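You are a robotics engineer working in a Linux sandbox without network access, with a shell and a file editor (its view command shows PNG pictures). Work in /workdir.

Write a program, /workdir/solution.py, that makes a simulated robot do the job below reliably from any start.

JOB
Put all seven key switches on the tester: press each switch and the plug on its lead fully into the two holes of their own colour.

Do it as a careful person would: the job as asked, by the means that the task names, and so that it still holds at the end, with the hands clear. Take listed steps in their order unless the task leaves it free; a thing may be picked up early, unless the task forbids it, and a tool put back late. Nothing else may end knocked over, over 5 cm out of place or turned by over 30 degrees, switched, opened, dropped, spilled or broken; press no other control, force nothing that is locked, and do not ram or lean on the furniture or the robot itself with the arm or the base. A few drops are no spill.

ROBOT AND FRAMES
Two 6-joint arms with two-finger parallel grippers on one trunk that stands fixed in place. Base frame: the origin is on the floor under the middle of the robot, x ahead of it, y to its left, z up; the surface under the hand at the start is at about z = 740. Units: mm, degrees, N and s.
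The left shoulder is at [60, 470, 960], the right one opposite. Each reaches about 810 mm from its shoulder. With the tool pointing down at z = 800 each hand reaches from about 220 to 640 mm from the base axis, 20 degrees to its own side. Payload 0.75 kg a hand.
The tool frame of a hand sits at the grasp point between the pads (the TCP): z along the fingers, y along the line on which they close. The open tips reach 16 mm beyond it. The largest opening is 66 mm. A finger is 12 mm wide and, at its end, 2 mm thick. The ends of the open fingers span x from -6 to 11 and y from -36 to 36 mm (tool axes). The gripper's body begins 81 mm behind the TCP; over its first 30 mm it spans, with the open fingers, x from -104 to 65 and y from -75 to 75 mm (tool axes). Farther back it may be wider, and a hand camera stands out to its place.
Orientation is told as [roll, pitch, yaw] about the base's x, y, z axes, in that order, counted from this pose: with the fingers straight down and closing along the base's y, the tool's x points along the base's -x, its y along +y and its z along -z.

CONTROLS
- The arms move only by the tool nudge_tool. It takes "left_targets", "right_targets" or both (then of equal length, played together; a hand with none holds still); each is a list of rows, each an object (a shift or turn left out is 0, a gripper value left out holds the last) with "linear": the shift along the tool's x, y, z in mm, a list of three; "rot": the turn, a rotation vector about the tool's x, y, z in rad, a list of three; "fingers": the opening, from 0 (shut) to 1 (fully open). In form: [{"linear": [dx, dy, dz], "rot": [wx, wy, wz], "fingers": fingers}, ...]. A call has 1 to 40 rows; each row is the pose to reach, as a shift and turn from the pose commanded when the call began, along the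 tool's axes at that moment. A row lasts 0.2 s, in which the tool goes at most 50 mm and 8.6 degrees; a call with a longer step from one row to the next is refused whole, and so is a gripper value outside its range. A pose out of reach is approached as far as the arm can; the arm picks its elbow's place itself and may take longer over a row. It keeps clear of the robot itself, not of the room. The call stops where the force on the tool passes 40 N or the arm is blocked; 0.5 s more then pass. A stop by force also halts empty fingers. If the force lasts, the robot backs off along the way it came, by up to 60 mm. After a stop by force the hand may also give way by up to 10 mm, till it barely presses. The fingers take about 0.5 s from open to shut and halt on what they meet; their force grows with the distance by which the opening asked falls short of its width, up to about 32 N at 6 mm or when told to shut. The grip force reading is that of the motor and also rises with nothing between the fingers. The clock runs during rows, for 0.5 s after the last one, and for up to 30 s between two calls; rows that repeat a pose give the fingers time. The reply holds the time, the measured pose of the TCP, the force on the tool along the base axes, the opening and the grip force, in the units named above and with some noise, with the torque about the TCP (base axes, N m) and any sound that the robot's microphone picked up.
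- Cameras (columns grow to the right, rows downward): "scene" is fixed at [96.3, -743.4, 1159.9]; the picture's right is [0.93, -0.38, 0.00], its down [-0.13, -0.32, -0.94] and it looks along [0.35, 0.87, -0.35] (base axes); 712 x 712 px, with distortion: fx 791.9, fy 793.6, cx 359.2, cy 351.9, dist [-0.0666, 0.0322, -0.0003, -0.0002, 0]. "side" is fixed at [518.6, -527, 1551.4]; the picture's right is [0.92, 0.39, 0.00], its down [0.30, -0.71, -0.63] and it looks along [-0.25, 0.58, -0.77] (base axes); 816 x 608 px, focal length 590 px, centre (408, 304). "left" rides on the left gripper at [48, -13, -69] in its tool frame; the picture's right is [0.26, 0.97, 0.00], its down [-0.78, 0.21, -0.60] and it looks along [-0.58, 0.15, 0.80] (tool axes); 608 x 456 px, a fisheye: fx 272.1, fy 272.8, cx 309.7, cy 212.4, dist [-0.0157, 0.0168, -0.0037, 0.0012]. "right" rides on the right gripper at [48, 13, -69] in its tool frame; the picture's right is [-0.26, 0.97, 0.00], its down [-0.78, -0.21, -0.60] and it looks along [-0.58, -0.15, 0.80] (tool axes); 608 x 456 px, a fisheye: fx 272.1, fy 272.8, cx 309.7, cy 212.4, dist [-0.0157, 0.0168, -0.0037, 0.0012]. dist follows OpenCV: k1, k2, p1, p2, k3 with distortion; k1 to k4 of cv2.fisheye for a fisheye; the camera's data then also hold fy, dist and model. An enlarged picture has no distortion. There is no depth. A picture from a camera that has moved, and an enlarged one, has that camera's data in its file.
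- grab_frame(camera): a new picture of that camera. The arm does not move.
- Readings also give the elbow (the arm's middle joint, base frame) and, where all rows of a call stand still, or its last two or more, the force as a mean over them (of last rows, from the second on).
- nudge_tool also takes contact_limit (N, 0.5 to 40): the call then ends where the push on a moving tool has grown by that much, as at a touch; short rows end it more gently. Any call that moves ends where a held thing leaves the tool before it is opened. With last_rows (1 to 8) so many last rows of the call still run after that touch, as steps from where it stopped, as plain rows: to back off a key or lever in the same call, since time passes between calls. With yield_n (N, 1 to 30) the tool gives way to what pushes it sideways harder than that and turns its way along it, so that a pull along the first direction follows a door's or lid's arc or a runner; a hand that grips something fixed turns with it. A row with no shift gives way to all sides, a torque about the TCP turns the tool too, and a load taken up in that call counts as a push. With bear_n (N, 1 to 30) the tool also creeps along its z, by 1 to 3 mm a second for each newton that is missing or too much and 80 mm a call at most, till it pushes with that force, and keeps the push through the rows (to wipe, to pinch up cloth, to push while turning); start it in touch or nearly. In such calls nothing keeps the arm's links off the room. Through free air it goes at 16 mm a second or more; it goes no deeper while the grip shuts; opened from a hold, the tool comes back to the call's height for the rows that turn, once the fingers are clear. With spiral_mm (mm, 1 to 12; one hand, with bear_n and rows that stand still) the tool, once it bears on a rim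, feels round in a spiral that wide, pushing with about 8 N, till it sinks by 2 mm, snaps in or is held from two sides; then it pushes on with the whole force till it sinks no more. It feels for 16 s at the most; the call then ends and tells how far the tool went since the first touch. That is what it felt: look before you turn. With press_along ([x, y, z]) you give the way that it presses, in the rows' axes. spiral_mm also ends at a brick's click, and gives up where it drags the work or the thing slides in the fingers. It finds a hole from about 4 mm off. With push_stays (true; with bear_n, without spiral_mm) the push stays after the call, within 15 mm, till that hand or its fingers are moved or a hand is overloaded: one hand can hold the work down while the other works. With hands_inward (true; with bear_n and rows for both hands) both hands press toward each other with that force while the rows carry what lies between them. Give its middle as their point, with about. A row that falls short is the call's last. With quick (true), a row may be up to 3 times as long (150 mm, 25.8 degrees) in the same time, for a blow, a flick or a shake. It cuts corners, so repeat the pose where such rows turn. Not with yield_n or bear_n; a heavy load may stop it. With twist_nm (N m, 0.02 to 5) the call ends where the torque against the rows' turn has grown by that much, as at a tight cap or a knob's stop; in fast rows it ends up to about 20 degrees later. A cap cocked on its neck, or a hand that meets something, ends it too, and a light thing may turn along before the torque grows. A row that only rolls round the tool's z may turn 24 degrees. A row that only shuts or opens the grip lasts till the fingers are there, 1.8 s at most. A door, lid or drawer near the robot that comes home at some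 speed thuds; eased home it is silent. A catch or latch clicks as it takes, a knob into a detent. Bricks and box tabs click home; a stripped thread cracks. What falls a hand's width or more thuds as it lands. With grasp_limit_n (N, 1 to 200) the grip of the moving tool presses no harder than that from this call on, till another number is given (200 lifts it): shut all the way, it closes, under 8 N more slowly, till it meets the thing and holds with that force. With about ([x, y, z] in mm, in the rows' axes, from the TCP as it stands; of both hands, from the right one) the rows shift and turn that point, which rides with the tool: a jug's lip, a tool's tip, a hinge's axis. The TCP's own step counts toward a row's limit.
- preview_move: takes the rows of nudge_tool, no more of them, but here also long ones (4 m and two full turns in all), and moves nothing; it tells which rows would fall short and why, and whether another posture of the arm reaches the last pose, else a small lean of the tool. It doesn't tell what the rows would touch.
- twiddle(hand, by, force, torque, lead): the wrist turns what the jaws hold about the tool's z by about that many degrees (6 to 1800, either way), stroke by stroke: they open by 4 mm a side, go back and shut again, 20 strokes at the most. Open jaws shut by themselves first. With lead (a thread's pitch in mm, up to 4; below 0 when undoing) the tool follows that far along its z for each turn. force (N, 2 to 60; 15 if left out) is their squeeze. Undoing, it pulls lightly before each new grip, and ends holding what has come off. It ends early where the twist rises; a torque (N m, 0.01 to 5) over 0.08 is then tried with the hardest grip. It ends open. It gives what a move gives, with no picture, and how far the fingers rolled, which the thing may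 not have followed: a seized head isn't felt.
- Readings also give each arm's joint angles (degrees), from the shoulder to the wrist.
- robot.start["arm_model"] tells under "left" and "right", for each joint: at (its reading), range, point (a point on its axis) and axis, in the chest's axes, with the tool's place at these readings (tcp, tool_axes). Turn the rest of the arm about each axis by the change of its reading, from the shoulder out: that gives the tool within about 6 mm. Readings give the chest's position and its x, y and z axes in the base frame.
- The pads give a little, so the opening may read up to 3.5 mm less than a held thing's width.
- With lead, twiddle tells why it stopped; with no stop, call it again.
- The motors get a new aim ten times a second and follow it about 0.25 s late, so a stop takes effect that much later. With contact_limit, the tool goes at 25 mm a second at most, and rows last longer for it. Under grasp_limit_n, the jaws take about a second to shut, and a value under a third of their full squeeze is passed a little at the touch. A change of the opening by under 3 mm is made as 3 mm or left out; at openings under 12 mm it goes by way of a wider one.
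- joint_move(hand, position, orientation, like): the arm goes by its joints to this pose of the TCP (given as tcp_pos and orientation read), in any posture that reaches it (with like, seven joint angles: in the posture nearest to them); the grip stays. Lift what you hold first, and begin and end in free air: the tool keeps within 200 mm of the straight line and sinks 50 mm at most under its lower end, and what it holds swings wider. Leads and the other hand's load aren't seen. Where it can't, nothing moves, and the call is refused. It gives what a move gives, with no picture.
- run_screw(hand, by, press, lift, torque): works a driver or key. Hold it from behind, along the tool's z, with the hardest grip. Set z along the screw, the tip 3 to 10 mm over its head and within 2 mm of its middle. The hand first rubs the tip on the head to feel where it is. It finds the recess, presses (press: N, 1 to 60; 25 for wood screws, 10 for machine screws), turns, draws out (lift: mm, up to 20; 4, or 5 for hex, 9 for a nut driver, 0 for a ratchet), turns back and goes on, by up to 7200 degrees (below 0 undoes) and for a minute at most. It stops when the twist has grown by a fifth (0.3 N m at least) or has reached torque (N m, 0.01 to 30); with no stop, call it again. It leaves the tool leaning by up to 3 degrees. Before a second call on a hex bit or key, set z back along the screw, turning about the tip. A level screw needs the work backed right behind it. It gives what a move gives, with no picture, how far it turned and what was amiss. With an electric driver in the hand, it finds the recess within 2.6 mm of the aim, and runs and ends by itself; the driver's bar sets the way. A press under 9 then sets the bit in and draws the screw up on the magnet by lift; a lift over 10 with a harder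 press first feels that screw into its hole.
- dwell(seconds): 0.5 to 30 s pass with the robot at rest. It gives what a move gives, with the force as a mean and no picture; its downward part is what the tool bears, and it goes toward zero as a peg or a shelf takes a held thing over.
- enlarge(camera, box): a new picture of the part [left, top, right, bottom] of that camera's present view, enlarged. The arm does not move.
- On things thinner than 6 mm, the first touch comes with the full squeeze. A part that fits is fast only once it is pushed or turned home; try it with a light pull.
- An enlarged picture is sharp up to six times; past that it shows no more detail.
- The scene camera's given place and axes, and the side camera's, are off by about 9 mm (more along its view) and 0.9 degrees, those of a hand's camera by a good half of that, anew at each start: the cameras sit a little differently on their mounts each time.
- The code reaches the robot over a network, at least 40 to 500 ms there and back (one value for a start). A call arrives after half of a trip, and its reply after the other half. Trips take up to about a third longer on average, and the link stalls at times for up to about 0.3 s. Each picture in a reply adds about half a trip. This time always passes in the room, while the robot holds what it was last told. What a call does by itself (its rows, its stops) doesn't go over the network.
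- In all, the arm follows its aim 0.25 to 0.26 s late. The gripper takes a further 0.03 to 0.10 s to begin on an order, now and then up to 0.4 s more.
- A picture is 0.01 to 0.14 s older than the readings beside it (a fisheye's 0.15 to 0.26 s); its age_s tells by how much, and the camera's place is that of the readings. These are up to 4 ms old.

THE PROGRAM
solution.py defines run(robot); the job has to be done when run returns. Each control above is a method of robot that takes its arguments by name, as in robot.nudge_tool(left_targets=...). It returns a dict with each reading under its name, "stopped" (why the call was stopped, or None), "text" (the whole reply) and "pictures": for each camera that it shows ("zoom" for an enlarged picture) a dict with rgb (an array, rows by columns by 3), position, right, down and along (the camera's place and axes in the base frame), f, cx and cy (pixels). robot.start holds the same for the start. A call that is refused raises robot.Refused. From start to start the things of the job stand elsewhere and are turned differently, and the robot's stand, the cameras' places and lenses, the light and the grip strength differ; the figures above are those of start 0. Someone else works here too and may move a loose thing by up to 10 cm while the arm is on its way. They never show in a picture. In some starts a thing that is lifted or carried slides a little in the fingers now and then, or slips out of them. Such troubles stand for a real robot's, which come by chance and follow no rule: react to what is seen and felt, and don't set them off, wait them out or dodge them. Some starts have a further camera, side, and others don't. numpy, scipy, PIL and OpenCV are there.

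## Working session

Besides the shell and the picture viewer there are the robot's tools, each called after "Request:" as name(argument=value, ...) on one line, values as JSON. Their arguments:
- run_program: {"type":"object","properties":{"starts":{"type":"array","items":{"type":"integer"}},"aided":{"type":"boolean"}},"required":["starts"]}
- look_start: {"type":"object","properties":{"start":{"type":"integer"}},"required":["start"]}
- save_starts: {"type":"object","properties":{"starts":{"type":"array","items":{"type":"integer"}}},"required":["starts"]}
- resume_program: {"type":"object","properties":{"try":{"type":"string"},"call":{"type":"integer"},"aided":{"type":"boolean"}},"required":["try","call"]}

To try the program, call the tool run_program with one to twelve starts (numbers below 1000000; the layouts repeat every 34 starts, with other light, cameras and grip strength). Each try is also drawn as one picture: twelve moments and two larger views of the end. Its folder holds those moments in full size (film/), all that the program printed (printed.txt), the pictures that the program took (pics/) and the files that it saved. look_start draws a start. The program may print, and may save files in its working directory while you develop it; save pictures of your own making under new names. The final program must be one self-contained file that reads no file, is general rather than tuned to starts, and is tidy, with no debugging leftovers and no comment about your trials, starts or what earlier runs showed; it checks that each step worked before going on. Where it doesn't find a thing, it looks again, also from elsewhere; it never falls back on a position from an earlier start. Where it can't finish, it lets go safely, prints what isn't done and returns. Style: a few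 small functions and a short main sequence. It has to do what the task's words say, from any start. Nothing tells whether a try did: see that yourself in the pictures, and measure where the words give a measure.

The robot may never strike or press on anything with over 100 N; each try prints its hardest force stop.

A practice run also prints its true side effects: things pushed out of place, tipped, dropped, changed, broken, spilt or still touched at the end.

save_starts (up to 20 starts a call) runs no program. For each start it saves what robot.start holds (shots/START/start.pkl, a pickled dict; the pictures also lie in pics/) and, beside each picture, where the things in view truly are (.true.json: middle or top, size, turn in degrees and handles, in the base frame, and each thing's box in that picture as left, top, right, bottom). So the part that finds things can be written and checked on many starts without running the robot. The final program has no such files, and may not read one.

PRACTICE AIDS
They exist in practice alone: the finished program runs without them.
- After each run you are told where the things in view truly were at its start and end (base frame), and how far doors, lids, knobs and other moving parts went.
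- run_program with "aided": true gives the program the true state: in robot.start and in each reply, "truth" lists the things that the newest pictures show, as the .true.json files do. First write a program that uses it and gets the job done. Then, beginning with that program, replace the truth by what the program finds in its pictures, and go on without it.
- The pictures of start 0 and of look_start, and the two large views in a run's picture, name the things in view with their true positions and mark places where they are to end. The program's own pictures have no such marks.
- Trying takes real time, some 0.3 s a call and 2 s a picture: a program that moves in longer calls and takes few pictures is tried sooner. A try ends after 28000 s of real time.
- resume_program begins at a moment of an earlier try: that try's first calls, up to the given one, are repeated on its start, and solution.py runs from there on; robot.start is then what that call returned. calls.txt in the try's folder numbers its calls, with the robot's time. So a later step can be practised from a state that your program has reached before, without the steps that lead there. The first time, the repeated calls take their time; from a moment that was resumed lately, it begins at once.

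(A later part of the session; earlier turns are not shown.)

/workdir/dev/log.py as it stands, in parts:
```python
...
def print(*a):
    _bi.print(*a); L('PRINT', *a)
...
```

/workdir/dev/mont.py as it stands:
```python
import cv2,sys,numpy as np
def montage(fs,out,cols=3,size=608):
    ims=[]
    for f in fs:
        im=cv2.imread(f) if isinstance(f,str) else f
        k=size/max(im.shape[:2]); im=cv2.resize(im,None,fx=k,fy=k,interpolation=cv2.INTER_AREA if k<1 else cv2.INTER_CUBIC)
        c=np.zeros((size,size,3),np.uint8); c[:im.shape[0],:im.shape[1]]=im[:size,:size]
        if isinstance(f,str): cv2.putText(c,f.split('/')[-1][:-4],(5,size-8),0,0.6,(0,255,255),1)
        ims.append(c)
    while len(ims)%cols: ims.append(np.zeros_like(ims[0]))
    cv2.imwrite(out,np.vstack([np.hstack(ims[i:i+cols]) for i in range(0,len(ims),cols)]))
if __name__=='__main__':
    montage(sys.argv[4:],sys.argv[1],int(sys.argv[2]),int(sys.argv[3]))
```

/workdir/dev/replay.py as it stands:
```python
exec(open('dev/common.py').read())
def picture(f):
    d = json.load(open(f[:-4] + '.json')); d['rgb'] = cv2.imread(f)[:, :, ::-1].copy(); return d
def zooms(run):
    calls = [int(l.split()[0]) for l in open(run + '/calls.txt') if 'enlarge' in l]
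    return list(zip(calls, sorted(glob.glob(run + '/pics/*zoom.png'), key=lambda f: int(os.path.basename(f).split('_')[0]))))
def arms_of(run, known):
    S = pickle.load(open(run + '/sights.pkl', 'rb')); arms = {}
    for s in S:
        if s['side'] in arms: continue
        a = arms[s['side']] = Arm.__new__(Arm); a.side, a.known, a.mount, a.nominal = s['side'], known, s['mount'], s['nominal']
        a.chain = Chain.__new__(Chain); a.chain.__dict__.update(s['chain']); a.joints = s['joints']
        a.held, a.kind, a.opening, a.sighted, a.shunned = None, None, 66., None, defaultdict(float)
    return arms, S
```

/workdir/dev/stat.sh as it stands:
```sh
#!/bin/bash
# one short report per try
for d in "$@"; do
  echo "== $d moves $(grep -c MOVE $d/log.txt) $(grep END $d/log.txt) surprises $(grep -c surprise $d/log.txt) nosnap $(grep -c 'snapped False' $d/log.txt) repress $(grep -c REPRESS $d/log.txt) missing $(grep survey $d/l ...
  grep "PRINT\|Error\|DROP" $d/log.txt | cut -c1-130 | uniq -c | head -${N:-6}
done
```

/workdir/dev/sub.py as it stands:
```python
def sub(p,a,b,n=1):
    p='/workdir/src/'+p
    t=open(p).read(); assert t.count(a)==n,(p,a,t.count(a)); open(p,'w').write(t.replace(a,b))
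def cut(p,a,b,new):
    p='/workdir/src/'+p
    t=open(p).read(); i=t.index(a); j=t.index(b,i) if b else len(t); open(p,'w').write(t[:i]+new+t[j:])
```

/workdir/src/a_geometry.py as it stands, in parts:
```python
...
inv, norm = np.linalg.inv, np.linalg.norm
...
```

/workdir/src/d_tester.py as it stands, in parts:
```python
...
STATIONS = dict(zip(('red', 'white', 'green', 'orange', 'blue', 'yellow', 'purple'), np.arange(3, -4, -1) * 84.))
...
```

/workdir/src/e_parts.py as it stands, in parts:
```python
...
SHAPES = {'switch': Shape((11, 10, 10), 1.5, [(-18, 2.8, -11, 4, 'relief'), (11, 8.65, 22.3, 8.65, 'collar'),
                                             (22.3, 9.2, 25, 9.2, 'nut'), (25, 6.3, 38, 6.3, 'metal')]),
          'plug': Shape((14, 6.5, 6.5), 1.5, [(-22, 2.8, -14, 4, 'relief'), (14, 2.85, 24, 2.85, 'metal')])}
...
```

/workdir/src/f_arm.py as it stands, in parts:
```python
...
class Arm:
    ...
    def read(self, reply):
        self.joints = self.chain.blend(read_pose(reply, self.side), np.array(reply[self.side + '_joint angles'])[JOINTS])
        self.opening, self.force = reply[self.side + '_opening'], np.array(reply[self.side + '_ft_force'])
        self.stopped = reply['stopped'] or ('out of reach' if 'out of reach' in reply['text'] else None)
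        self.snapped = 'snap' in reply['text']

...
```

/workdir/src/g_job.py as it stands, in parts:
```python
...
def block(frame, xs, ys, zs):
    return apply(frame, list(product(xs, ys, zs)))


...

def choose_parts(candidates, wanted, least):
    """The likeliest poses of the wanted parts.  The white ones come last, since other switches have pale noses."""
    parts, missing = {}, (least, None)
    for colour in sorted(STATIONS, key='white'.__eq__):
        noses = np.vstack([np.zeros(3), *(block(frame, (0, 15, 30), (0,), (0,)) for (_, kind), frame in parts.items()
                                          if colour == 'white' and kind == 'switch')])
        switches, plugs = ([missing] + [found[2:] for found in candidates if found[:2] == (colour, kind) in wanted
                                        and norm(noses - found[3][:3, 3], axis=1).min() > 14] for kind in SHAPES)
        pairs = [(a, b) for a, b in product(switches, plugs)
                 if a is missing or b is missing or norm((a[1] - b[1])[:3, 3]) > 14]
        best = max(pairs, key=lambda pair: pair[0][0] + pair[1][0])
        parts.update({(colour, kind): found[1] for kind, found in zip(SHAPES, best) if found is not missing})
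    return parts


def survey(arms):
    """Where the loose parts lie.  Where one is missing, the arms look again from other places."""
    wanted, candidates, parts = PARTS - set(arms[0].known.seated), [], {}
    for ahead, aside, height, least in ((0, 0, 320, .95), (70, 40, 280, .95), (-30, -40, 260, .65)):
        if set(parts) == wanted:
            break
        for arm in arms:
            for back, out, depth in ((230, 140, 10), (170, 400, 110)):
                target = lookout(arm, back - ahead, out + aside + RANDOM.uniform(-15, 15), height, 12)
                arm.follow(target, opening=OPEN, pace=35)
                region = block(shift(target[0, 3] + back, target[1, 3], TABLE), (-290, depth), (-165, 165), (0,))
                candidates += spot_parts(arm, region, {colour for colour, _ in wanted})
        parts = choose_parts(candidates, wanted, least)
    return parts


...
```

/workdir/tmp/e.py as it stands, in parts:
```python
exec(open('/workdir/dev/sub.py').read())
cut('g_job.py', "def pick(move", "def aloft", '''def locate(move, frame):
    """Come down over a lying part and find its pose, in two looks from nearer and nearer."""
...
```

View /workdir/tmp/m.png

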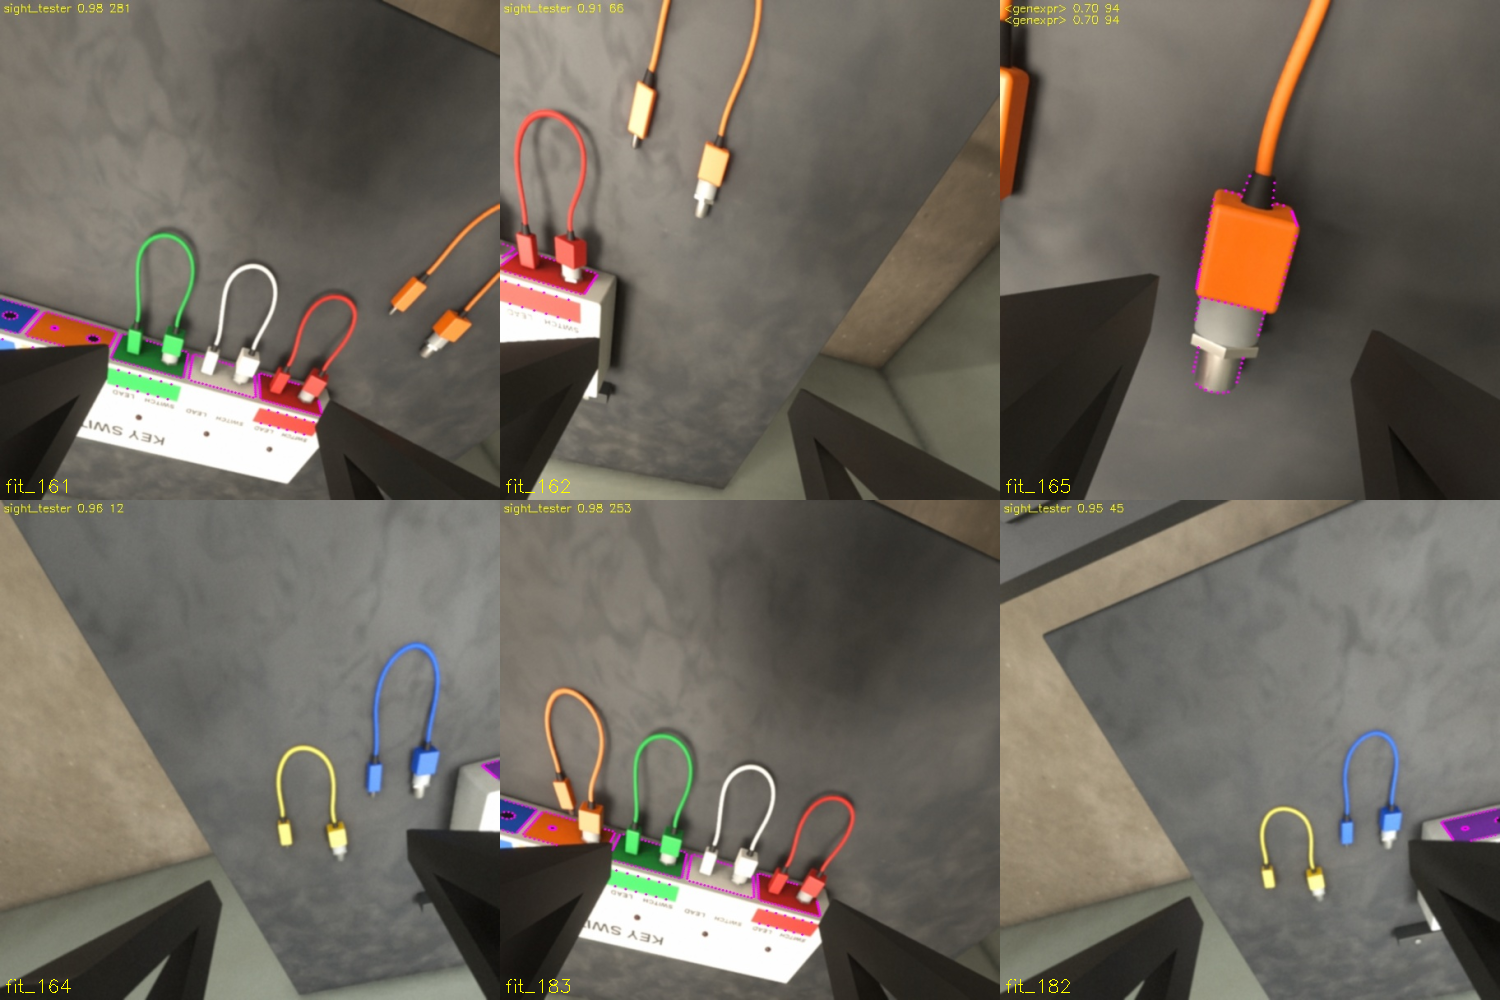

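```bash
cd /workdir && cat dev/t_s4.py; ls runs/035_start26/pics | head -6; ls runs/*/pics -d | wc -l
```

```text
exec(open('dev/replay.py').read())
for run in sys.argv[1:]:
    Z = zooms(run); known = Knowledge(); arms, S = arms_of(run, known); byc = {s['call']: s for s in S}
    plans = sorted(int(f.split('_')[-1][:-4]) for f in glob.glob(run + '/plan_*.pkl')); surv = [s['call'] for s in S if s['caller'] == 'spot_parts']
    shown = 0
    for c0, c in zip([0] + plans, plans):
        calls = [k for k in surv if c0 < k <= c]
        if len(calls) <= 4 or shown >= 2: continue
        P = pickle.load(open(run + '/plan_%03d.pkl' % c, 'rb')); known.state = P['state']; wanted = PARTS - P['seated']; cands = []; shown += 1
        zs = [z for z in Z if calls[0] - 1 <= z[0] <= c][-12:]
        for (call, z), side, (back, depth) in zip(zs[:4], ('left', 'left', 'right', 'right'), ((230, 10), (170, 110)) * 2):
            a = arms[side]; v = View(picture(z)); a.joints = a.chain.inverse(v.given @ inv(a.nominal), byc[call]['joints'] if call in byc else a.joints)
            cam = known.tester() @ inv(byc[call]['pose']) if call in byc and byc[call]['count'] > 100 else a.camera(); tool = a.tool()
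            region = block(shift(tool[0, 3] + back, tool[1, 3], TABLE), (-290, depth), (-165, 165), (0,))
            xs, ys = (np.arange(low - 20, high + 20, 2) for low, high in zip(region.min(0)[:2], region.max(0)[:2]))
            ground = np.dstack(np.meshgrid(xs, ys, TABLE + 9.))
            boxes = [(TESTER_BOX, known.tester())] + [(SHAPES[key[1]].box, known.seat(*key)) for key in P['seated']]
            free = ~np.any([behind_box(*box, ground, cam[:3, 3], 4) for box in boxes], 0)
            cands += [(colour, *f, os.path.basename(z)) for colour in {c for c, _ in wanted} for f in lying_parts(v, cam, colour, ground, free)]
        low = []
        for k, f in P['parts'].items():
            near = [(round(x[2], 2), x[4]) for x in cands if x[:2] == k and norm((x[3] - f)[:2, 3]) < 12]
            low.append((max(near, default=(0, '')), k, f[:2, 3].round()))
        print(run[-7:], c, len(calls), sorted(low, key=lambda x: x[0])[:3])
000_left.json
000_left.png
000_right.json
000_right.png
000_scene.json
000_scene.png
4
```

```bash
cd /workdir && python3 - <<'E'
exec(open('dev/sub.py').read())
cut('g_job.py', 'def choose_parts', 'def survey', '''def choose_parts(candidates, wanted, least):
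    """The likeliest poses of the wanted parts, no two in one spot.  White comes last, since all noses are pale."""
    parts, missing = {}, (least, None)
    for colour in sorted(STATIONS, key='white'.__eq__):
        reach = {'switch': (0, 15, 30) if colour == 'white' else (0,), 'plug': (0,)}
        taken = np.vstack([np.zeros(3), *(block(frame, reach[kind], (0,), (0,)) for (_, kind), frame in parts.items())])
        switches, plugs = ([missing] + [found[2:] for found in candidates if found[:2] == (colour, kind) in wanted
                                        and norm(taken - found[3][:3, 3], axis=1).min() > 14] for kind in SHAPES)
        pairs = [(a, b) for a, b in product(switches, plugs)
                 if a is missing or b is missing or norm((a[1] - b[1])[:3, 3]) > 14]
        best = max(pairs, key=lambda pair: pair[0][0] + pair[1][0])
        parts.update({(colour, kind): found[1] for kind, found in zip(SHAPES, best) if found is not missing})
    return parts


''')
E
sed -n '/^def choose_parts/,/^def survey/p' src/g_job.py; sed -n '/^def crowded/,/^def aloft/p' src/g_job.py; awk 'length>120' src/*.py; python3 dev/build.py dev/hooks.py dev/log.py; rm -rf runs/035_start{123,209,31}/pics
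```

```text
def choose_parts(candidates, wanted, least):
    """The likeliest poses of the wanted parts, no two in one spot.  White comes last, since all noses are pale."""
    parts, missing = {}, (least, None)
    for colour in sorted(STATIONS, key='white'.__eq__):
        reach = {'switch': (0, 15, 30) if colour == 'white' else (0,), 'plug': (0,)}
        taken = np.vstack([np.zeros(3), *(block(frame, reach[kind], (0,), (0,)) for (_, kind), frame in parts.items())])
        switches, plugs = ([missing] + [found[2:] for found in candidates if found[:2] == (colour, kind) in wanted
                                        and norm(taken - found[3][:3, 3], axis=1).min() > 14] for kind in SHAPES)
        pairs = [(a, b) for a, b in product(switches, plugs)
                 if a is missing or b is missing or norm((a[1] - b[1])[:3, 3]) > 14]
        best = max(pairs, key=lambda pair: pair[0][0] + pair[1][0])
        parts.update({(colour, kind): found[1] for kind, found in zip(SHAPES, best) if found is not missing})
    return parts


def survey(arms):
def crowded(move, frame, parts):
    """Whether another set lies where the fingers close."""
    between_jaws = block(frame, (-9, 0, 9), np.linspace(-.5, .5, 7) * jaws(move.kind), (0,))[:, :2]
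    return any(gap(between_jaws, points) < 12 for colour, points in footprints(parts).items() if colour != move.colour)


def pick(move, parts):
    """Take a part off the table, higher up where a lead may be caught with it; or else free it first."""
    frame, mate = locate(move, parts[move.colour, move.kind]), (move.colour, MATE[move.kind])
    if np.abs(frame[2, 1:3]).max() > np.cos(np.radians(18)):
        if not crowded(move, frame, parts) and take(move, level(frame), slack=-.3):
            return
        move.arm.grip(jaws(move.kind))
        if take(move, level(frame), rise=SHAPES[move.kind].half[2] / 2):
            return
        let_go(move.arm)
    draw_aside(move, frame, parts.get(mate, move.arm.known.seat(*mate)))
    raise Trouble(f'the {move.colour} {move.kind} did not lie free')


def aloft(arm, frame):
```

Request:
run_program(starts=[311,323,330,331,332,333,334,335,336,337,338,339])

```text
start 311: the program ran to its end; ended at 1465 s after 818 calls; force stops 0; side effects: none; picture: runs/036_start311/film.png
truly, at the start (base frame, mm): red switch lead middle [236.0, -21.0, 744.0]; red key switch middle [301.0, 9.0, 750.0], turned -88.0 degrees; red test plug middle [305.0, -43.0, 746.0], turned -88.0 degrees; white switch lead middle [295.0, 341.0, 744.0]; white key switch middle [355.0, 371.0, 750.0], turned -79.0 degrees; white test plug middle [367.0, 321.0, 746.0], turned -79.0 degrees; green switch lead middle [277.0, -133.0, 744.0]; green key switch middle [334.0, -89.0, 750.0], turned -75.0 degrees; green test plug middle [349.0, -139.0, 746.0], turned -75.0 degrees; orange switch lead middle [217.0, 284.0, 744.0]; orange key switch middle [284.0, 309.0, 750.0], turned -92.0 degrees; orange test plug middle [284.0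, 257.0, 746.0], turned -92.0 degrees; blue switch lead middle [301.0, -361.0, 744.0]; blue key switch middle [338.0, -300.0, 750.0], turned -53.0 degrees; blue test plug middle [370.0, -341.0, 746.0], turned -53.0 degrees; yellow switch lead middle [307.0, 37.0, 744.0]
truly, at the end (base frame, mm): red switch lead middle [351.0, 320.0, 767.0]; red key switch middle [416.0, 340.0, 777.0], turned -91.0 degrees; red test plug middle [417.0, 300.0, 777.0], turned -91.0 degrees; white switch lead middle [352.0, 245.0, 764.0]; white key switch middle [415.0, 256.0, 777.0], turned -91.0 degrees; white test plug middle [416.0, 216.0, 777.0], turned -90.0 degrees; green switch lead middle [349.0, 152.0, 766.0]; green key switch middle [414.0, 172.0, 777.0], turned -91.0 degrees; green test plug middle [415.0, 132.0, 777.0], turned -91.0 degrees; orange switch lead middle [348.0, 68.0, 766.0]; orange key switch middle [413.0, 88.0, 777.0], turned -91.0 degrees; orange test plug middle [414.0, 48.0, 777.0], turned -90.0 degrees; blue switch lead middle [347.0, -14.0, 766.0]; blue key switch middle [412.0, 4.0, 777.0], turned -91.0 degrees; blue test plug middle [413.0, -36.0, 777.0], turned -91.0 degrees; yellow switch lead middle [348.0, -88.0, 765.0]

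start 323: the program ran to its end; ended at 1381 s after 706 calls; force stops 0; side effects: none; picture: runs/036_start323/film.png
truly, at the start (base frame, mm): red switch lead middle [293.0, -151.0, 744.0]; red key switch middle [351.0, -109.0, 750.0], turned -75.0 degrees; red test plug middle [365.0, -159.0, 746.0], turned -75.0 degrees; white switch lead middle [290.0, 322.0, 744.0]; white key switch middle [361.0, 335.0, 750.0], turned -102.0 degrees; white test plug middle [351.0, 284.0, 746.0], turned -102.0 degrees; green switch lead middle [260.0, -264.0, 744.0]; green key switch middle [326.0, -236.0, 750.0], turned -89.0 degrees; green test plug middle [328.0, -288.0, 746.0], turned -89.0 degrees; orange switch lead middle [311.0, 163.0, 744.0]; orange key switch middle [367.0, 208.0, 750.0], turned -73.0 degrees; orange test plug middle [383.0, 158.0, 746.0], turned -73.0 degrees; blue switch lead middle [389.0, -374.0, 744.0]; blue key switch middle [459.0, -385.0, 750.0], turned -121.0 degrees; blue test plug middle [434.0, -430.0, 746.0], turned -121.0 degrees; yellow switch lead middle [295.0, -33.0, 744.0]
truly, at the end (base frame, mm): red switch lead middle [421.0, 240.0, 766.0]; red key switch middle [487.0, 252.0, 777.0], turned -96.0 degrees; red test plug middle [485.0, 212.0, 777.0], turned -96.0 degrees; white switch lead middle [412.0, 154.0, 765.0]; white key switch middle [479.0, 169.0, 777.0], turned -96.0 degrees; white test plug middle [476.0, 129.0, 777.0], turned -96.0 degrees; green switch lead middle [403.0, 72.0, 766.0]; green key switch middle [470.0, 85.0, 777.0], turned -96.0 degrees; green test plug middle [467.0, 45.0, 777.0], turned -96.0 degrees; orange switch lead middle [395.0, -13.0, 765.0]; orange key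 switch middle [461.0, 2.0, 777.0], turned -96.0 degrees; orange test plug middle [459.0, -38.0, 777.0], turned -96.0 degrees; blue switch lead middle [386.0, -95.0, 766.0]; blue key switch middle [452.0, -82.0, 777.0], turned -96.0 degrees; blue test plug middle [450.0, -122.0, 777.0], turned -96.0 degrees; yellow switch lead middle [377.0, -180.0, 765.0]

start 330: the program ran to its end; ended at 1345 s after 631 calls; force stops 0; side effects: none; picture: runs/036_start330/film.png
truly, at the start (base frame, mm): red switch lead middle [372.0, -148.0, 744.0]; red key switch middle [413.0, -90.0, 750.0], turned -57.0 degrees; red test plug middle [443.0, -132.0, 746.0], turned -57.0 degrees; white switch lead middle [415.0, 400.0, 744.0]; white key switch middle [484.0, 384.0, 750.0], turned -126.0 degrees; white test plug middle [455.0, 340.0, 746.0], turned -126.0 degrees; green switch lead middle [368.0, -235.0, 744.0]; green key switch middle [438.0, -217.0, 750.0], turned -98.0 degrees; green test plug middle [432.0, -269.0, 746.0], turned -98.0 degrees; orange switch lead middle [370.0, 167.0, 744.0]; orange key switch middle [425.0, 167.0, 750.0], turned -93.0 degrees; orange test plug middle [425.0, 115.0, 746.0], turned -93.0 degrees; blue switch lead middle [326.0, -368.0, 744.0]; blue key switch middle [362.0, -306.0, 750.0], turned -52.0 degrees; blue test plug middle [395.0, -346.0, 746.0], turned -52.0 degrees; yellow switch lead middle [242.0, 20.0, 744.0]
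truly, at the end (base frame, mm): red switch lead middle [410.0, 245.0, 766.0]; red key switch middle [474.0, 266.0, 777.0], turned -89.0 degrees; red test plug middle [477.0, 226.0, 777.0], turned -89.0 degrees; white switch lead middle [411.0, 160.0, 766.0]; white key switch middle [476.0, 182.0, 777.0], turned -89.0 degrees; white test plug middle [478.0, 142.0, 777.0], turned -89.0 degrees; green switch lead middle [412.0, 78.0, 766.0]; green key switch middle [477.0, 98.0, 777.0], turned -89.0 degrees; green test plug middle [479.0, 58.0, 777.0], turned -89.0 degrees; orange switch lead middle [421.0, 13.0, 766.0]; orange key switch middle [478.0, 14.0, 777.0], turned -89.0 degrees; orange test plug middle [480.0, -26.0, 777.0], turned -89.0 degrees; blue switch lead middle [415.0, -89.0, 767.0]; blue key switch middle [479.0, -70.0, 777.0], turned -89.0 degrees; blue test plug middle [481.0, -110.0, 777.0], turned -89.0 degrees; yellow switch lead middle [415.0, -176.0, 767.0]

start 331: the program ran to its end; ended at 1484 s after 807 calls; force stops 0; side effects: none; picture: runs/036_start331/film.png
truly, at the start (base frame, mm): red switch lead middle [338.0, -169.0, 744.0]; red key switch middle [396.0, -128.0, 750.0], turned -77.0 degrees; red test plug middle [410.0, -178.0, 746.0], turned -77.0 degrees; white switch lead middle [405.0, 214.0, 744.0]; white key switch middle [471.0, 221.0, 750.0], turned -97.0 degrees; white test plug middle [466.0, 170.0, 746.0], turned -97.0 degrees; green switch lead middle [315.0, -286.0, 744.0]; green key switch middle [369.0, -239.0, 750.0], turned -71.0 degrees; green test plug middle [387.0, -288.0, 746.0], turned -71.0 degrees; orange switch lead middle [303.0, 165.0, 744.0]; orange key switch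 middle [367.0, 198.0, 750.0], turned -85.0 degrees; orange test plug middle [373.0, 146.0, 746.0], turned -85.0 degrees; blue switch lead middle [426.0, -404.0, 744.0]; blue key switch middle [470.0, -348.0, 750.0], turned -61.0 degrees; blue test plug middle [497.0, -393.0, 746.0], turned -61.0 degrees; yellow switch lead middle [400.0, 3.0, 744.0]
truly, at the end (base frame, mm): red switch lead middle [450.0, 232.0, 765.0]; red key switch middle [515.0, 251.0, 777.0], turned -91.0 degrees; red test plug middle [516.0, 211.0, 777.0], turned -91.0 degrees; white switch lead middle [450.0, 158.0, 766.0]; white key switch middle [513.0, 167.0, 777.0], turned -91.0 degrees; white test plug middle [514.0, 127.0, 777.0], turned -91.0 degrees; green switch lead middle [447.0, 65.0, 765.0]; green key switch middle [511.0, 83.0, 777.0], turned -92.0 degrees; green test plug middle [512.0, 43.0, 777.0], turned -91.0 degrees; orange switch lead middle [445.0, -18.0, 765.0]; orange key switch middle [509.0, -1.0, 777.0], turned -92.0 degrees; orange test plug middle [510.0, -41.0, 777.0], turned -91.0 degrees; blue switch lead middle [443.0, -102.0, 767.0]; blue key switch middle [507.0, -85.0, 777.0], turned -92.0 degrees; blue test plug middle [508.0, -125.0, 777.0], turned -91.0 degrees; yellow switch lead middle [441.0, -188.0, 765.0]

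start 332: the program ran to its end; ended at 1483 s after 722 calls; force stops 0; side effects: none; picture: runs/036_start332/film.png
truly, at the start (base frame, mm): red switch lead middle [335.0, -120.0, 744.0]; red key switch middle [396.0, -83.0, 750.0], turned -80.0 degrees; red test plug middle [407.0, -134.0, 746.0], turned -80.0 degrees; white switch lead middle [278.0, 401.0, 744.0]; white key switch middle [349.0, 391.0, 750.0], turned -120.0 degrees; white test plug middle [325.0, 345.0, 746.0], turned -120.0 degrees; green switch lead middle [255.0, -205.0, 744.0]; green key switch middle [320.0, -176.0, 750.0], turned -88.0 degrees; green test plug middle [323.0, -228.0, 746.0], turned -88.0 degrees; orange switch lead middle [276.0, 225.0, 744.0]; orange key switch middle [334.0, 268.0, 750.0], turned -76.0 degrees; orange test plug middle [348.0, 217.0, 746.0], turned -76.0 degrees; blue switch lead middle [373.0, -328.0, 744.0]; blue key switch middle [442.0, -311.0, 750.0], turned -99.0 degrees; blue test plug middle [436.0, -363.0, 746.0], turned -99.0 degrees; yellow switch lead middle [309.0, 12.0, 744.0]
truly, at the end (base frame, mm): red switch lead middle [391.0, 296.0, 765.0]; red key switch middle [456.0, 313.0, 777.0], turned -92.0 degrees; red test plug middle [457.0, 273.0, 777.0], turned -92.0 degrees; white switch lead middle [389.0, 210.0, 764.0]; white key switch middle [453.0, 229.0, 777.0], turned -92.0 degrees; white test plug middle [454.0, 189.0, 777.0], turned -92.0 degrees; green switch lead middle [385.0, 125.0, 765.0]; green key switch middle [451.0, 145.0, 777.0], turned -92.0 degrees; green test plug middle [451.0, 105.0, 777.0], turned -92.0 degrees; orange switch lead middle [383.0, 41.0, 765.0]; orange key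 switch middle [448.0, 61.0, 777.0], turned -92.0 degrees; orange test plug middle [448.0, 21.0, 777.0], turned -92.0 degrees; blue switch lead middle [380.0, -41.0, 767.0]; blue key switch middle [445.0, -23.0, 777.0], turned -92.0 degrees; blue test plug middle [445.0, -63.0, 777.0], turned -92.0 degrees; yellow switch lead middle [377.0, -126.0, 765.0]

start 333: the program ran to its end; ended at 1141 s after 630 calls; force stops 0; side effects: none; picture: runs/036_start333/film.png
truly, at the start (base frame, mm): red switch lead middle [365.0, -183.0, 744.0]; red key switch middle [412.0, -130.0, 750.0], turned -62.0 degrees; red test plug middle [438.0, -175.0, 746.0], turned -62.0 degrees; white switch lead middle [381.0, 317.0, 744.0]; white key switch middle [446.0, 346.0, 750.0], turned -88.0 degrees; white test plug middle [450.0, 294.0, 746.0], turned -88.0 degrees; green switch lead middle [302.0, -263.0, 744.0]; green key switch middle [360.0, -221.0, 750.0], turned -76.0 degrees; green test plug middle [374.0, -271.0, 746.0], turned -76.0 degrees; orange switch lead middle [387.0, 144.0, 744.0]; orange key switch middle [430.0, 202.0, 750.0], turned -59.0 degrees; orange test plug middle [458.0, 158.0, 746.0], turned -58.0 degrees; blue switch lead middle [383.0, -321.0, 744.0]; blue key switch middle [453.0, -329.0, 750.0], turned -119.0 degrees; blue test plug middle [430.0, -375.0, 746.0], turned -119.0 degrees; yellow switch lead middle [398.0, -4.0, 744.0]
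truly, at the end (base frame, mm): red switch lead middle [450.0, 214.0, 765.0]; red key switch middle [515.0, 230.0, 777.0], turned -91.0 degrees; red test plug middle [515.0, 190.0, 777.0], turned -91.0 degrees; white switch lead middle [447.0, 126.0, 766.0]; white key switch middle [512.0, 146.0, 777.0], turned -92.0 degrees; white test plug middle [513.0, 106.0, 777.0], turned -91.0 degrees; green switch lead middle [445.0, 44.0, 766.0]; green key switch middle [510.0, 62.0, 777.0], turned -91.0 degrees; green test plug middle [511.0, 22.0, 777.0], turned -91.0 degrees; orange switch lead middle [443.0, -43.0, 766.0]; orange key switch middle [508.0, -22.0, 777.0], turned -92.0 degrees; orange test plug middle [509.0, -62.0, 777.0], turned -91.0 degrees; blue switch lead middle [441.0, -125.0, 765.0]; blue key switch middle [506.0, -106.0, 777.0], turned -91.0 degrees; blue test plug middle [507.0, -146.0, 777.0], turned -91.0 degrees; yellow switch lead middle [440.0, -207.0, 765.0]

start 334: the program ran to its end; ended at 1413 s after 717 calls; force stops 0; side effects: none; picture: runs/036_start334/film.png
truly, at the start (base frame, mm): red switch lead middle [263.0, 39.0, 744.0]; red key switch middle [334.0, 34.0, 750.0], turned -116.0 degrees; red test plug middle [313.0, -14.0, 746.0], turned -116.0 degrees; white switch lead middle [306.0, 437.0, 744.0]; white key switch middle [349.0, 494.0, 750.0], turned -59.0 degrees; white test plug middle [377.0, 451.0, 746.0], turned -59.0 degrees; green switch lead middle [237.0, -83.0, 744.0]; green key switch middle [307.0, -65.0, 750.0], turned -98.0 degrees; green test plug middle [301.0, -117.0, 746.0], turned -98.0 degrees; orange switch lead middle [344.0, 325.0, 744.0]; orange key switch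 middle [387.0, 383.0, 750.0], turned -59.0 degrees; orange test plug middle [415.0, 339.0, 746.0], turned -58.0 degrees; blue switch lead middle [321.0, -183.0, 744.0]; blue key switch middle [392.0, -173.0, 750.0], turned -104.0 degrees; blue test plug middle [381.0, -224.0, 746.0], turned -104.0 degrees; yellow switch lead middle [255.0, 143.0, 744.0]
truly, at the end (base frame, mm): red switch lead middle [383.0, 386.0, 766.0]; red key switch middle [445.0, 411.0, 777.0], turned -86.0 degrees; red test plug middle [450.0, 371.0, 777.0], turned -85.0 degrees; white switch lead middle [389.0, 301.0, 765.0]; white key switch middle [452.0, 327.0, 777.0], turned -86.0 degrees; white test plug middle [457.0, 288.0, 777.0], turned -85.0 degrees; green switch lead middle [396.0, 218.0, 766.0]; green key switch middle [459.0, 244.0, 777.0], turned -86.0 degrees; green test plug middle [464.0, 204.0, 777.0], turned -85.0 degrees; orange switch lead middle [403.0, 134.0, 765.0]; orange key switch middle [465.0, 160.0, 777.0], turned -86.0 degrees; orange test plug middle [470.0, 120.0, 777.0], turned -85.0 degrees; blue switch lead middle [409.0, 51.0, 766.0]; blue key switch middle [472.0, 76.0, 777.0], turned -85.0 degrees; blue test plug middle [477.0, 36.0, 777.0], turned -85.0 degrees; yellow switch lead middle [416.0, -35.0, 766.0]

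start 335: the program ran to its end; ended at 1612 s after 890 calls; force stops 0; side effects: none; picture: runs/036_start335/film.png
truly, at the start (base frame, mm): red switch lead middle [301.0, -176.0, 744.0]; red key switch middle [356.0, -132.0, 750.0], turned -73.0 degrees; red test plug middle [373.0, -181.0, 746.0], turned -73.0 degrees; white switch lead middle [440.0, 394.0, 744.0]; white key switch middle [512.0, 396.0, 750.0], turned -111.0 degrees; white test plug middle [495.0, 347.0, 746.0], turned -111.0 degrees; green switch lead middle [400.0, -279.0, 744.0]; green key switch middle [466.0, -251.0, 750.0], turned -90.0 degrees; green test plug middle [468.0, -303.0, 746.0], turned -90.0 degrees; orange switch lead middle [283.0, 219.0, 744.0]; orange key switch middle [355.0, 225.0, 750.0], turned -108.0 degrees; orange test plug middle [341.0, 175.0, 746.0], turned -107.0 degrees; blue switch lead middle [440.0, -458.0, 744.0]; blue key switch middle [477.0, -397.0, 750.0], turned -53.0 degrees; blue test plug middle [510.0, -438.0, 746.0], turned -53.0 degrees; yellow switch lead middle [329.0, -30.0, 744.0]
truly, at the end (base frame, mm): red switch lead middle [432.0, 240.0, 765.0]; red key switch middle [496.0, 260.0, 777.0], turned -90.0 degrees; red test plug middle [498.0, 220.0, 777.0], turned -89.0 degrees; white switch lead middle [431.0, 154.0, 766.0]; white key switch middle [496.0, 176.0, 777.0], turned -90.0 degrees; white test plug middle [498.0, 136.0, 777.0], turned -89.0 degrees; green switch lead middle [432.0, 71.0, 766.0]; green key switch middle [497.0, 92.0, 777.0], turned -89.0 degrees; green test plug middle [499.0, 52.0, 777.0], turned -90.0 degrees; orange switch lead middle [433.0, -15.0, 765.0]; orange key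 switch middle [497.0, 8.0, 777.0], turned -90.0 degrees; orange test plug middle [499.0, -32.0, 777.0], turned -89.0 degrees; blue switch lead middle [434.0, -96.0, 767.0]; blue key switch middle [498.0, -76.0, 777.0], turned -90.0 degrees; blue test plug middle [500.0, -116.0, 777.0], turned -89.0 degrees; yellow switch lead middle [435.0, -181.0, 765.0]

start 336: the program ran to its end; ended at 1396 s after 679 calls; force stops 0; side effects: none; picture: runs/036_start336/film.png
truly, at the start (base frame, mm): red switch lead middle [298.0, -159.0, 744.0]; red key switch middle [356.0, -118.0, 750.0], turned -77.0 degrees; red test plug middle [370.0, -169.0, 746.0], turned -77.0 degrees; white switch lead middle [355.0, 429.0, 744.0]; white key switch middle [426.0, 422.0, 750.0], turned -118.0 degrees; white test plug middle [404.0, 375.0, 746.0], turned -118.0 degrees; green switch lead middle [228.0, -228.0, 744.0]; green key switch middle [299.0, -238.0, 750.0], turned -120.0 degrees; green test plug middle [275.0, -284.0, 746.0], turned -120.0 degrees; orange switch lead middle [253.0, 233.0, 744.0]; orange key switch middle [322.0, 215.0, 750.0], turned -127.0 degrees; orange test plug middle [292.0, 173.0, 746.0], turned -127.0 degrees; blue switch lead middle [240.0, -399.0, 744.0]; blue key switch middle [307.0, -375.0, 750.0], turned -93.0 degrees; blue test plug middle [306.0, -427.0, 746.0], turned -93.0 degrees; yellow switch lead middle [225.0, 3.0, 744.0]
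truly, at the end (base frame, mm): red switch lead middle [370.0, 257.0, 765.0]; red key switch middle [435.0, 273.0, 777.0], turned -94.0 degrees; red test plug middle [434.0, 233.0, 777.0], turned -93.0 degrees; white switch lead middle [364.0, 172.0, 765.0]; white key switch middle [430.0, 189.0, 777.0], turned -94.0 degrees; white test plug middle [429.0, 149.0, 777.0], turned -93.0 degrees; green switch lead middle [359.0, 90.0, 765.0]; green key switch middle [425.0, 105.0, 777.0], turned -94.0 degrees; green test plug middle [424.0, 65.0, 777.0], turned -93.0 degrees; orange switch lead middle [354.0, 4.0, 765.0]; orange key switch middle [419.0, 21.0, 777.0], turned -94.0 degrees; orange test plug middle [418.0, -19.0, 777.0], turned -93.0 degrees; blue switch lead middle [348.0, -79.0, 766.0]; blue key switch middle [414.0, -62.0, 777.0], turned -94.0 degrees; blue test plug middle [413.0, -103.0, 777.0], turned -93.0 degrees; yellow switch lead middle [343.0, -164.0, 767.0]

start 337: the program ran to its end; ended at 1203 s after 646 calls; force stops 0; side effects: none; picture: runs/036_start337/film.png
truly, at the start (base frame, mm): red switch lead middle [415.0, -111.0, 744.0]; red key switch middle [471.0, -99.0, 750.0], turned -83.0 degrees; red test plug middle [479.0, -150.0, 746.0], turned -83.0 degrees; white switch lead middle [307.0, 382.0, 744.0]; white key switch middle [354.0, 436.0, 750.0], turned -64.0 degrees; white test plug middle [379.0, 390.0, 746.0], turned -64.0 degrees; green switch lead middle [301.0, -109.0, 744.0]; green key switch middle [372.0, -104.0, 750.0], turned -109.0 degrees; green test plug middle [357.0, -154.0, 746.0], turned -108.0 degrees; orange switch lead middle [268.0, 282.0, 744.0]; orange key switch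 middle [337.0, 300.0, 750.0], turned -97.0 degrees; orange test plug middle [332.0, 248.0, 746.0], turned -97.0 degrees; blue switch lead middle [406.0, -290.0, 744.0]; blue key switch middle [476.0, -275.0, 750.0], turned -101.0 degrees; blue test plug middle [468.0, -327.0, 746.0], turned -101.0 degrees; yellow switch lead middle [372.0, -17.0, 744.0]
truly, at the end (base frame, mm): red switch lead middle [474.0, 368.0, 767.0]; red key switch middle [531.0, 370.0, 777.0], turned -90.0 degrees; red test plug middle [533.0, 329.0, 777.0], turned -89.0 degrees; white switch lead middle [468.0, 264.0, 766.0]; white key switch middle [532.0, 286.0, 777.0], turned -90.0 degrees; white test plug middle [534.0, 246.0, 777.0], turned -89.0 degrees; green switch lead middle [468.0, 180.0, 767.0]; green key switch middle [533.0, 202.0, 777.0], turned -89.0 degrees; green test plug middle [535.0, 162.0, 777.0], turned -89.0 degrees; orange switch lead middle [469.0, 95.0, 767.0]; orange key switch middle [534.0, 118.0, 777.0], turned -90.0 degrees; orange test plug middle [536.0, 78.0, 777.0], turned -89.0 degrees; blue switch lead middle [471.0, 14.0, 765.0]; blue key switch middle [535.0, 33.0, 777.0], turned -89.0 degrees; blue test plug middle [537.0, -6.0, 777.0], turned -89.0 degrees; yellow switch lead middle [472.0, -69.0, 765.0]

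start 338: the program ran to its end; ended at 1444 s after 651 calls; force stops 0; side effects: none; picture: runs/036_start338/film.png
truly, at the start (base frame, mm): red switch lead middle [316.0, -142.0, 744.0]; red key switch middle [382.0, -115.0, 750.0], turned -90.0 degrees; red test plug middle [383.0, -167.0, 746.0], turned -90.0 degrees; white switch lead middle [241.0, 285.0, 742.0]; white key switch middle [310.0, 300.0, 750.0], turned -100.0 degrees; white test plug middle [303.0, 249.0, 746.0], turned -100.0 degrees; green switch lead middle [298.0, -277.0, 744.0]; green key switch middle [358.0, -239.0, 750.0], turned -80.0 degrees; green test plug middle [369.0, -290.0, 746.0], turned -80.0 degrees; orange switch lead middle [363.0, 182.0, 744.0]; orange key switch middle [420.0, 225.0, 750.0], turned -75.0 degrees; orange test plug middle [435.0, 175.0, 746.0], turned -75.0 degrees; blue switch lead middle [278.0, -344.0, 744.0]; blue key switch middle [349.0, -343.0, 750.0], turned -112.0 degrees; blue test plug middle [332.0, -392.0, 746.0], turned -112.0 degrees; yellow switch lead middle [328.0, -28.0, 744.0]
truly, at the end (base frame, mm): red switch lead middle [406.0, 205.0, 766.0]; red key switch middle [468.0, 233.0, 777.0], turned -83.0 degrees; red test plug middle [474.0, 193.0, 777.0], turned -83.0 degrees; white switch lead middle [416.0, 120.0, 767.0]; white key switch middle [478.0, 150.0, 777.0], turned -84.0 degrees; white test plug middle [484.0, 110.0, 777.0], turned -83.0 degrees; green switch lead middle [425.0, 39.0, 766.0]; green key switch middle [487.0, 66.0, 777.0], turned -83.0 degrees; green test plug middle [494.0, 26.0, 777.0], turned -83.0 degrees; orange switch lead middle [436.0, -47.0, 765.0]; orange key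 switch middle [497.0, -17.0, 777.0], turned -84.0 degrees; orange test plug middle [503.0, -57.0, 777.0], turned -83.0 degrees; blue switch lead middle [445.0, -130.0, 766.0]; blue key switch middle [507.0, -101.0, 777.0], turned -84.0 degrees; blue test plug middle [513.0, -140.0, 777.0], turned -83.0 degrees; yellow switch lead middle [455.0, -212.0, 766.0]

start 339: the program ran to its end; ended at 1515 s after 791 calls; force stops 0; side effects: none; picture: runs/036_start339/film.png
truly, at the start (base frame, mm): red switch lead middle [323.0, -45.0, 744.0]; red key switch middle [393.0, -31.0, 750.0], turned -101.0 degrees; red test plug middle [385.0, -83.0, 746.0], turned -101.0 degrees; white switch lead middle [418.0, 489.0, 744.0]; white key switch middle [490.0, 491.0, 750.0], turned -110.0 degrees; white test plug middle [474.0, 442.0, 746.0], turned -110.0 degrees; green switch lead middle [389.0, -157.0, 744.0]; green key switch middle [459.0, -141.0, 750.0], turned -100.0 degrees; green test plug middle [452.0, -193.0, 746.0], turned -100.0 degrees; orange switch lead middle [286.0, 294.0, 744.0]; orange key switch middle [353.0, 319.0, 750.0], turned -92.0 degrees; orange test plug middle [353.0, 267.0, 746.0], turned -92.0 degrees; blue switch lead middle [289.0, -236.0, 744.0]; blue key switch middle [360.0, -233.0, 750.0], turned -110.0 degrees; blue test plug middle [344.0, -283.0, 746.0], turned -109.0 degrees; yellow switch lead middle [356.0, 40.0, 744.0]
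truly, at the end (base frame, mm): red switch lead middle [432.0, 348.0, 768.0]; red key switch middle [497.0, 368.0, 777.0], turned -90.0 degrees; red test plug middle [499.0, 328.0, 777.0], turned -90.0 degrees; white switch lead middle [433.0, 262.0, 765.0]; white key switch middle [497.0, 284.0, 777.0], turned -90.0 degrees; white test plug middle [499.0, 244.0, 777.0], turned -89.0 degrees; green switch lead middle [433.0, 178.0, 765.0]; green key switch middle [497.0, 200.0, 777.0], turned -90.0 degrees; green test plug middle [499.0, 160.0, 777.0], turned -90.0 degrees; orange switch lead middle [433.0, 95.0, 765.0]; orange key switch middle [498.0, 116.0, 777.0], turned -90.0 degrees; orange test plug middle [499.0, 76.0, 777.0], turned -89.0 degrees; blue switch lead middle [434.0, 12.0, 766.0]; blue key switch middle [498.0, 32.0, 777.0], turned -90.0 degrees; blue test plug middle [500.0, -8.0, 777.0], turned -90.0 degrees; yellow switch lead middle [434.0, -74.0, 765.0]
```

```bash
cd /workdir; dev/stat.sh runs/036_*; grep "rise [1-9]" runs/036*/log.txt | cut -c1-130; grep -c REDO runs/036*/log.txt | grep -v ":0"; grep "MOVE\|survey.*\[(" runs/036_start335/log.txt | cut -c1-130
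```

```text
== runs/036_start311 moves 21 [c818 t1465 f206] END surprises 0 nosnap 0 repress 0 missing 0 maxshort -0.20 0.37 
== runs/036_start323 moves 19 [c706 t1381 f196] END surprises 0 nosnap 0 repress 0 missing 0 maxshort -0.22 0.23 
== runs/036_start330 moves 17 [c631 t1345 f176] END surprises 0 nosnap 0 repress 0 missing 0 maxshort -0.39 0.36 
== runs/036_start331 moves 22 [c807 t1484 f210] END surprises 0 nosnap 0 repress 0 missing 0 maxshort -0.30 0.32 
== runs/036_start332 moves 21 [c722 t1483 f200] END surprises 0 nosnap 0 repress 0 missing 0 maxshort -0.20 0.38 
== runs/036_start333 moves 17 [c630 t1141 f176] END surprises 0 nosnap 0 repress 0 missing 0 maxshort -0.24 0.72 
== runs/036_start334 moves 17 [c717 t1413 f212] END surprises 0 nosnap 0 repress 0 missing 0 maxshort -0.36 0.18 
== runs/036_start335 moves 19 [c890 t1612 f284] END surprises 0 nosnap 0 repress 0 missing 0 maxshort -0.33 0.26 
== runs/036_start336 moves 19 [c679 t1396 f188] END surprises 0 nosnap 0 repress 0 missing 0 maxshort -0.17 0.30 
== runs/036_start337 moves 17 [c646 t1202 f176] END surprises 0 nosnap 0 repress 0 missing 0 maxshort -0.41 0.37 
== runs/036_start338 moves 18 [c651 t1443 f182] END surprises 0 nosnap 0 repress 0 missing 0 maxshort -0.18 0.34 
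== runs/036_start339 moves 19 [c791 t1515 f240] END surprises 0 nosnap 0 repress 0 missing 3 maxshort -0.39 0.37 
runs/036_start311/log.txt:[c76 t150 f23]   picked; opening 18.9 rise 5.0 off [-0.3   0.   -5.43] force [0.2 0.2 4.3]
runs/036_start331/log.txt:[c75 t152 f22]   picked; opening 18.9 rise 5.0 off [-0.19  0.   -5.64] force [-0.6 -0.4 -0.3]
[c34 t62 f16] MOVE left orange switch p0 cost 0.30 (339 230 750 | -17) to (536 526 750 | 0) roll 0
[c75 t144 f30] MOVE left purple switch p-5 cost 2.00 (407 147 750 | 28) to (336 526 750 | 0) roll 0
[c116 t226 f44] MOVE right red switch p0 cost 0.59 (343 -133 750 | 22) to (336 -134 750 | -40) roll 0
[c157 t308 f58] MOVE left red switch p40 cost 0.62 (340 -134 750 | -43) HOME (478 262 777 | 1) roll 15
[c213 t413 f76] MOVE left red plug p10 cost 0.10 (461 201 747 | -20) HOME (490 222 777 | 1) roll 0
[c265 t499 f94] MOVE left white switch p10 cost 0.03 (500 400 750 | -25) HOME (480 178 777 | 1) roll 0
[c319 t597 f112] MOVE left white plug p20 cost 0.07 (472 118 746 | -10) HOME (491 138 777 | 1) roll 0
[c370 t679 f130] MOVE right yellow switch p20 cost 0.21 (375 3 750 | 9) to (556 -534 750 | 0) roll 0
[c404 t751 f140] MOVE right green switch p35 cost 0.91 (454 -250 750 | 4) HOME (481 94 777 | 1) roll 25
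[c459 t857 f154] MOVE left green plug p25 cost 0.46 (462 33 746 | -21) HOME (492 54 777 | 1) roll -5
[c495 t915 f164] MOVE left orange switch p20 cost 0.56 (538 525 750 | -2) HOME (482 10 777 | 1) roll -15
[c548 t1016 f182] MOVE right orange plug p40 cost 0.25 (483 -40 747 | 4) HOME (493 -30 777 | 1) roll 10
[c584 t1076 f192] MOVE right blue switch p10 cost 0.14 (467 -400 750 | 37) HOME (483 -74 777 | 1) roll 25
[c633 t1168 f206] MOVE right blue plug p25 cost 0.00 (462 -141 747 | -15) HOME (495 -114 777 | 1) roll 5
[c677 t1238 f220] MOVE right yellow switch p10 cost 0.04 (554 -533 750 | -8) HOME (484 -158 777 | 1) roll 5
[c733 t1341 f238] MOVE right yellow plug p15 cost 0.00 (469 -220 747 | -8) HOME (496 -198 777 | 1) roll 5
[c770 t1400 f248] MOVE left purple switch p-5 cost 0.40 (343 526 750 | -1) to (336 86 750 | 20) roll 0
[c796 t1455 f254] MOVE right purple switch p40 cost 0.40 (337 87 750 | 26) HOME (486 -242 777 | 1) roll -10
[c832 t1524 f264] MOVE right purple plug p10 cost 0.10 (476 -304 747 | -3) HOME (497 -282 777 | 1) roll 0
```

```bash
cd /workdir && grep "survey.*\[(" -A1 runs/036_start339/log.txt | cut -c1-130; python3 dev/t_s4.py runs/036_start335 runs/036_start339 runs/036_start334 2>&1 | cut -c1-330
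```

```text
[c104 t212 f36] survey 12 missing [('orange', 'switch')] tester [506.56  97.52   0.38]
[c104 t212 f36] MOVE left red plug p10 cost 0.17 (457 304 747 | -22) HOME (491 329 777 | 0) roll 0
--
[c188 t372 f64] survey 11 missing [('orange', 'switch')] tester [506.63  97.72   0.38]
[c188 t372 f64] MOVE left white switch p5 cost 0.00 (474 496 750 | -24) HOME (480 286 777 | 0) roll 0
--
[c318 t620 f106] survey 9 missing [('orange', 'switch')] tester [506.76  97.62   0.39]
[c318 t620 f106] MOVE left green switch p10 cost 0.00 (300 164 750 | 33) HOME (481 201 777 | 0) roll 0
tart335 34 11 [((0, ''), ('orange', 'plug'), array([333., 175.])), ((np.float64(0.78), '021_zoom.png'), ('yellow', 'plug'), array([393., -46.])), ((np.float64(1.0), '016_zoom.png'), ('yellow', 'switch'), array([374.,   3.]))]
tart335 75 11 [((0, ''), ('yellow', 'plug'), array([380., -48.])), ((np.float64(0.98), '073_zoom.png'), ('yellow', 'switch'), array([374.,   3.])), ((np.float64(1.01), '071_zoom.png'), ('white', 'plug'), array([488., 350.]))]
tart339 50 6 [((0, ''), ('orange', 'switch'), array([520., 624.])), ((np.float64(1.22), '050_zoom.png'), ('white', 'switch'), array([475., 495.])), ((np.float64(1.27), '047_zoom.png'), ('purple', 'plug'), array([457., 178.]))]
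tart339 104 9 [((np.float64(1.23), '106_zoom.png'), ('white', 'switch'), array([474., 495.])), ((np.float64(1.26), '109_zoom.png'), ('green', 'plug'), array([ 450., -190.])), ((np.float64(1.28), '104_zoom.png'), ('purple', 'plug'), array([457., 179.]))]
tart334 50 6 [((0, ''), ('orange', 'switch'), array([473., 606.])), ((np.float64(1.26), '050_zoom.png'), ('white', 'switch'), array([336., 488.])), ((np.float64(1.27), '050_zoom.png'), ('orange', 'plug'), array([456., 541.]))]
tart334 96 6 [((0, ''), ('orange', 'switch'), array([474., 605.])), ((np.float64(1.26), '107_zoom.png'), ('orange', 'plug'), array([458., 541.])), ((np.float64(1.26), '107_zoom.png'), ('white', 'switch'), array([337., 488.]))]
```

```bash
cd /workdir && d=runs/036_start335; python3 dev/mont.py tmp/m.png 3 520 $d/pics/016_zoom.png $d/pics/018_zoom.png $d/pics/021_zoom.png $d/pics/073_zoom.png $d/pics/023_zoom.png $d/fit_017.jpg; python3 -c "
from PIL import Image; import glob
print([Image.open(f).size for f in sorted(glob.glob('$d/pics/*zoom.png'))[:8]])"; ls $d/pics | grep zoom.png | head -14
```

```text
[(608, 608), (608, 608), (608, 608), (608, 608), (608, 608), (608, 608), (608, 608), (608, 608)]
008_zoom.png
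012_zoom.png
016_zoom.png
018_zoom.png
021_zoom.png
023_zoom.png
026_zoom.png
028_zoom.png
031_zoom.png
033_zoom.png
036_zoom.png
038_zoom.png
041_zoom.png
043_zoom.png
```

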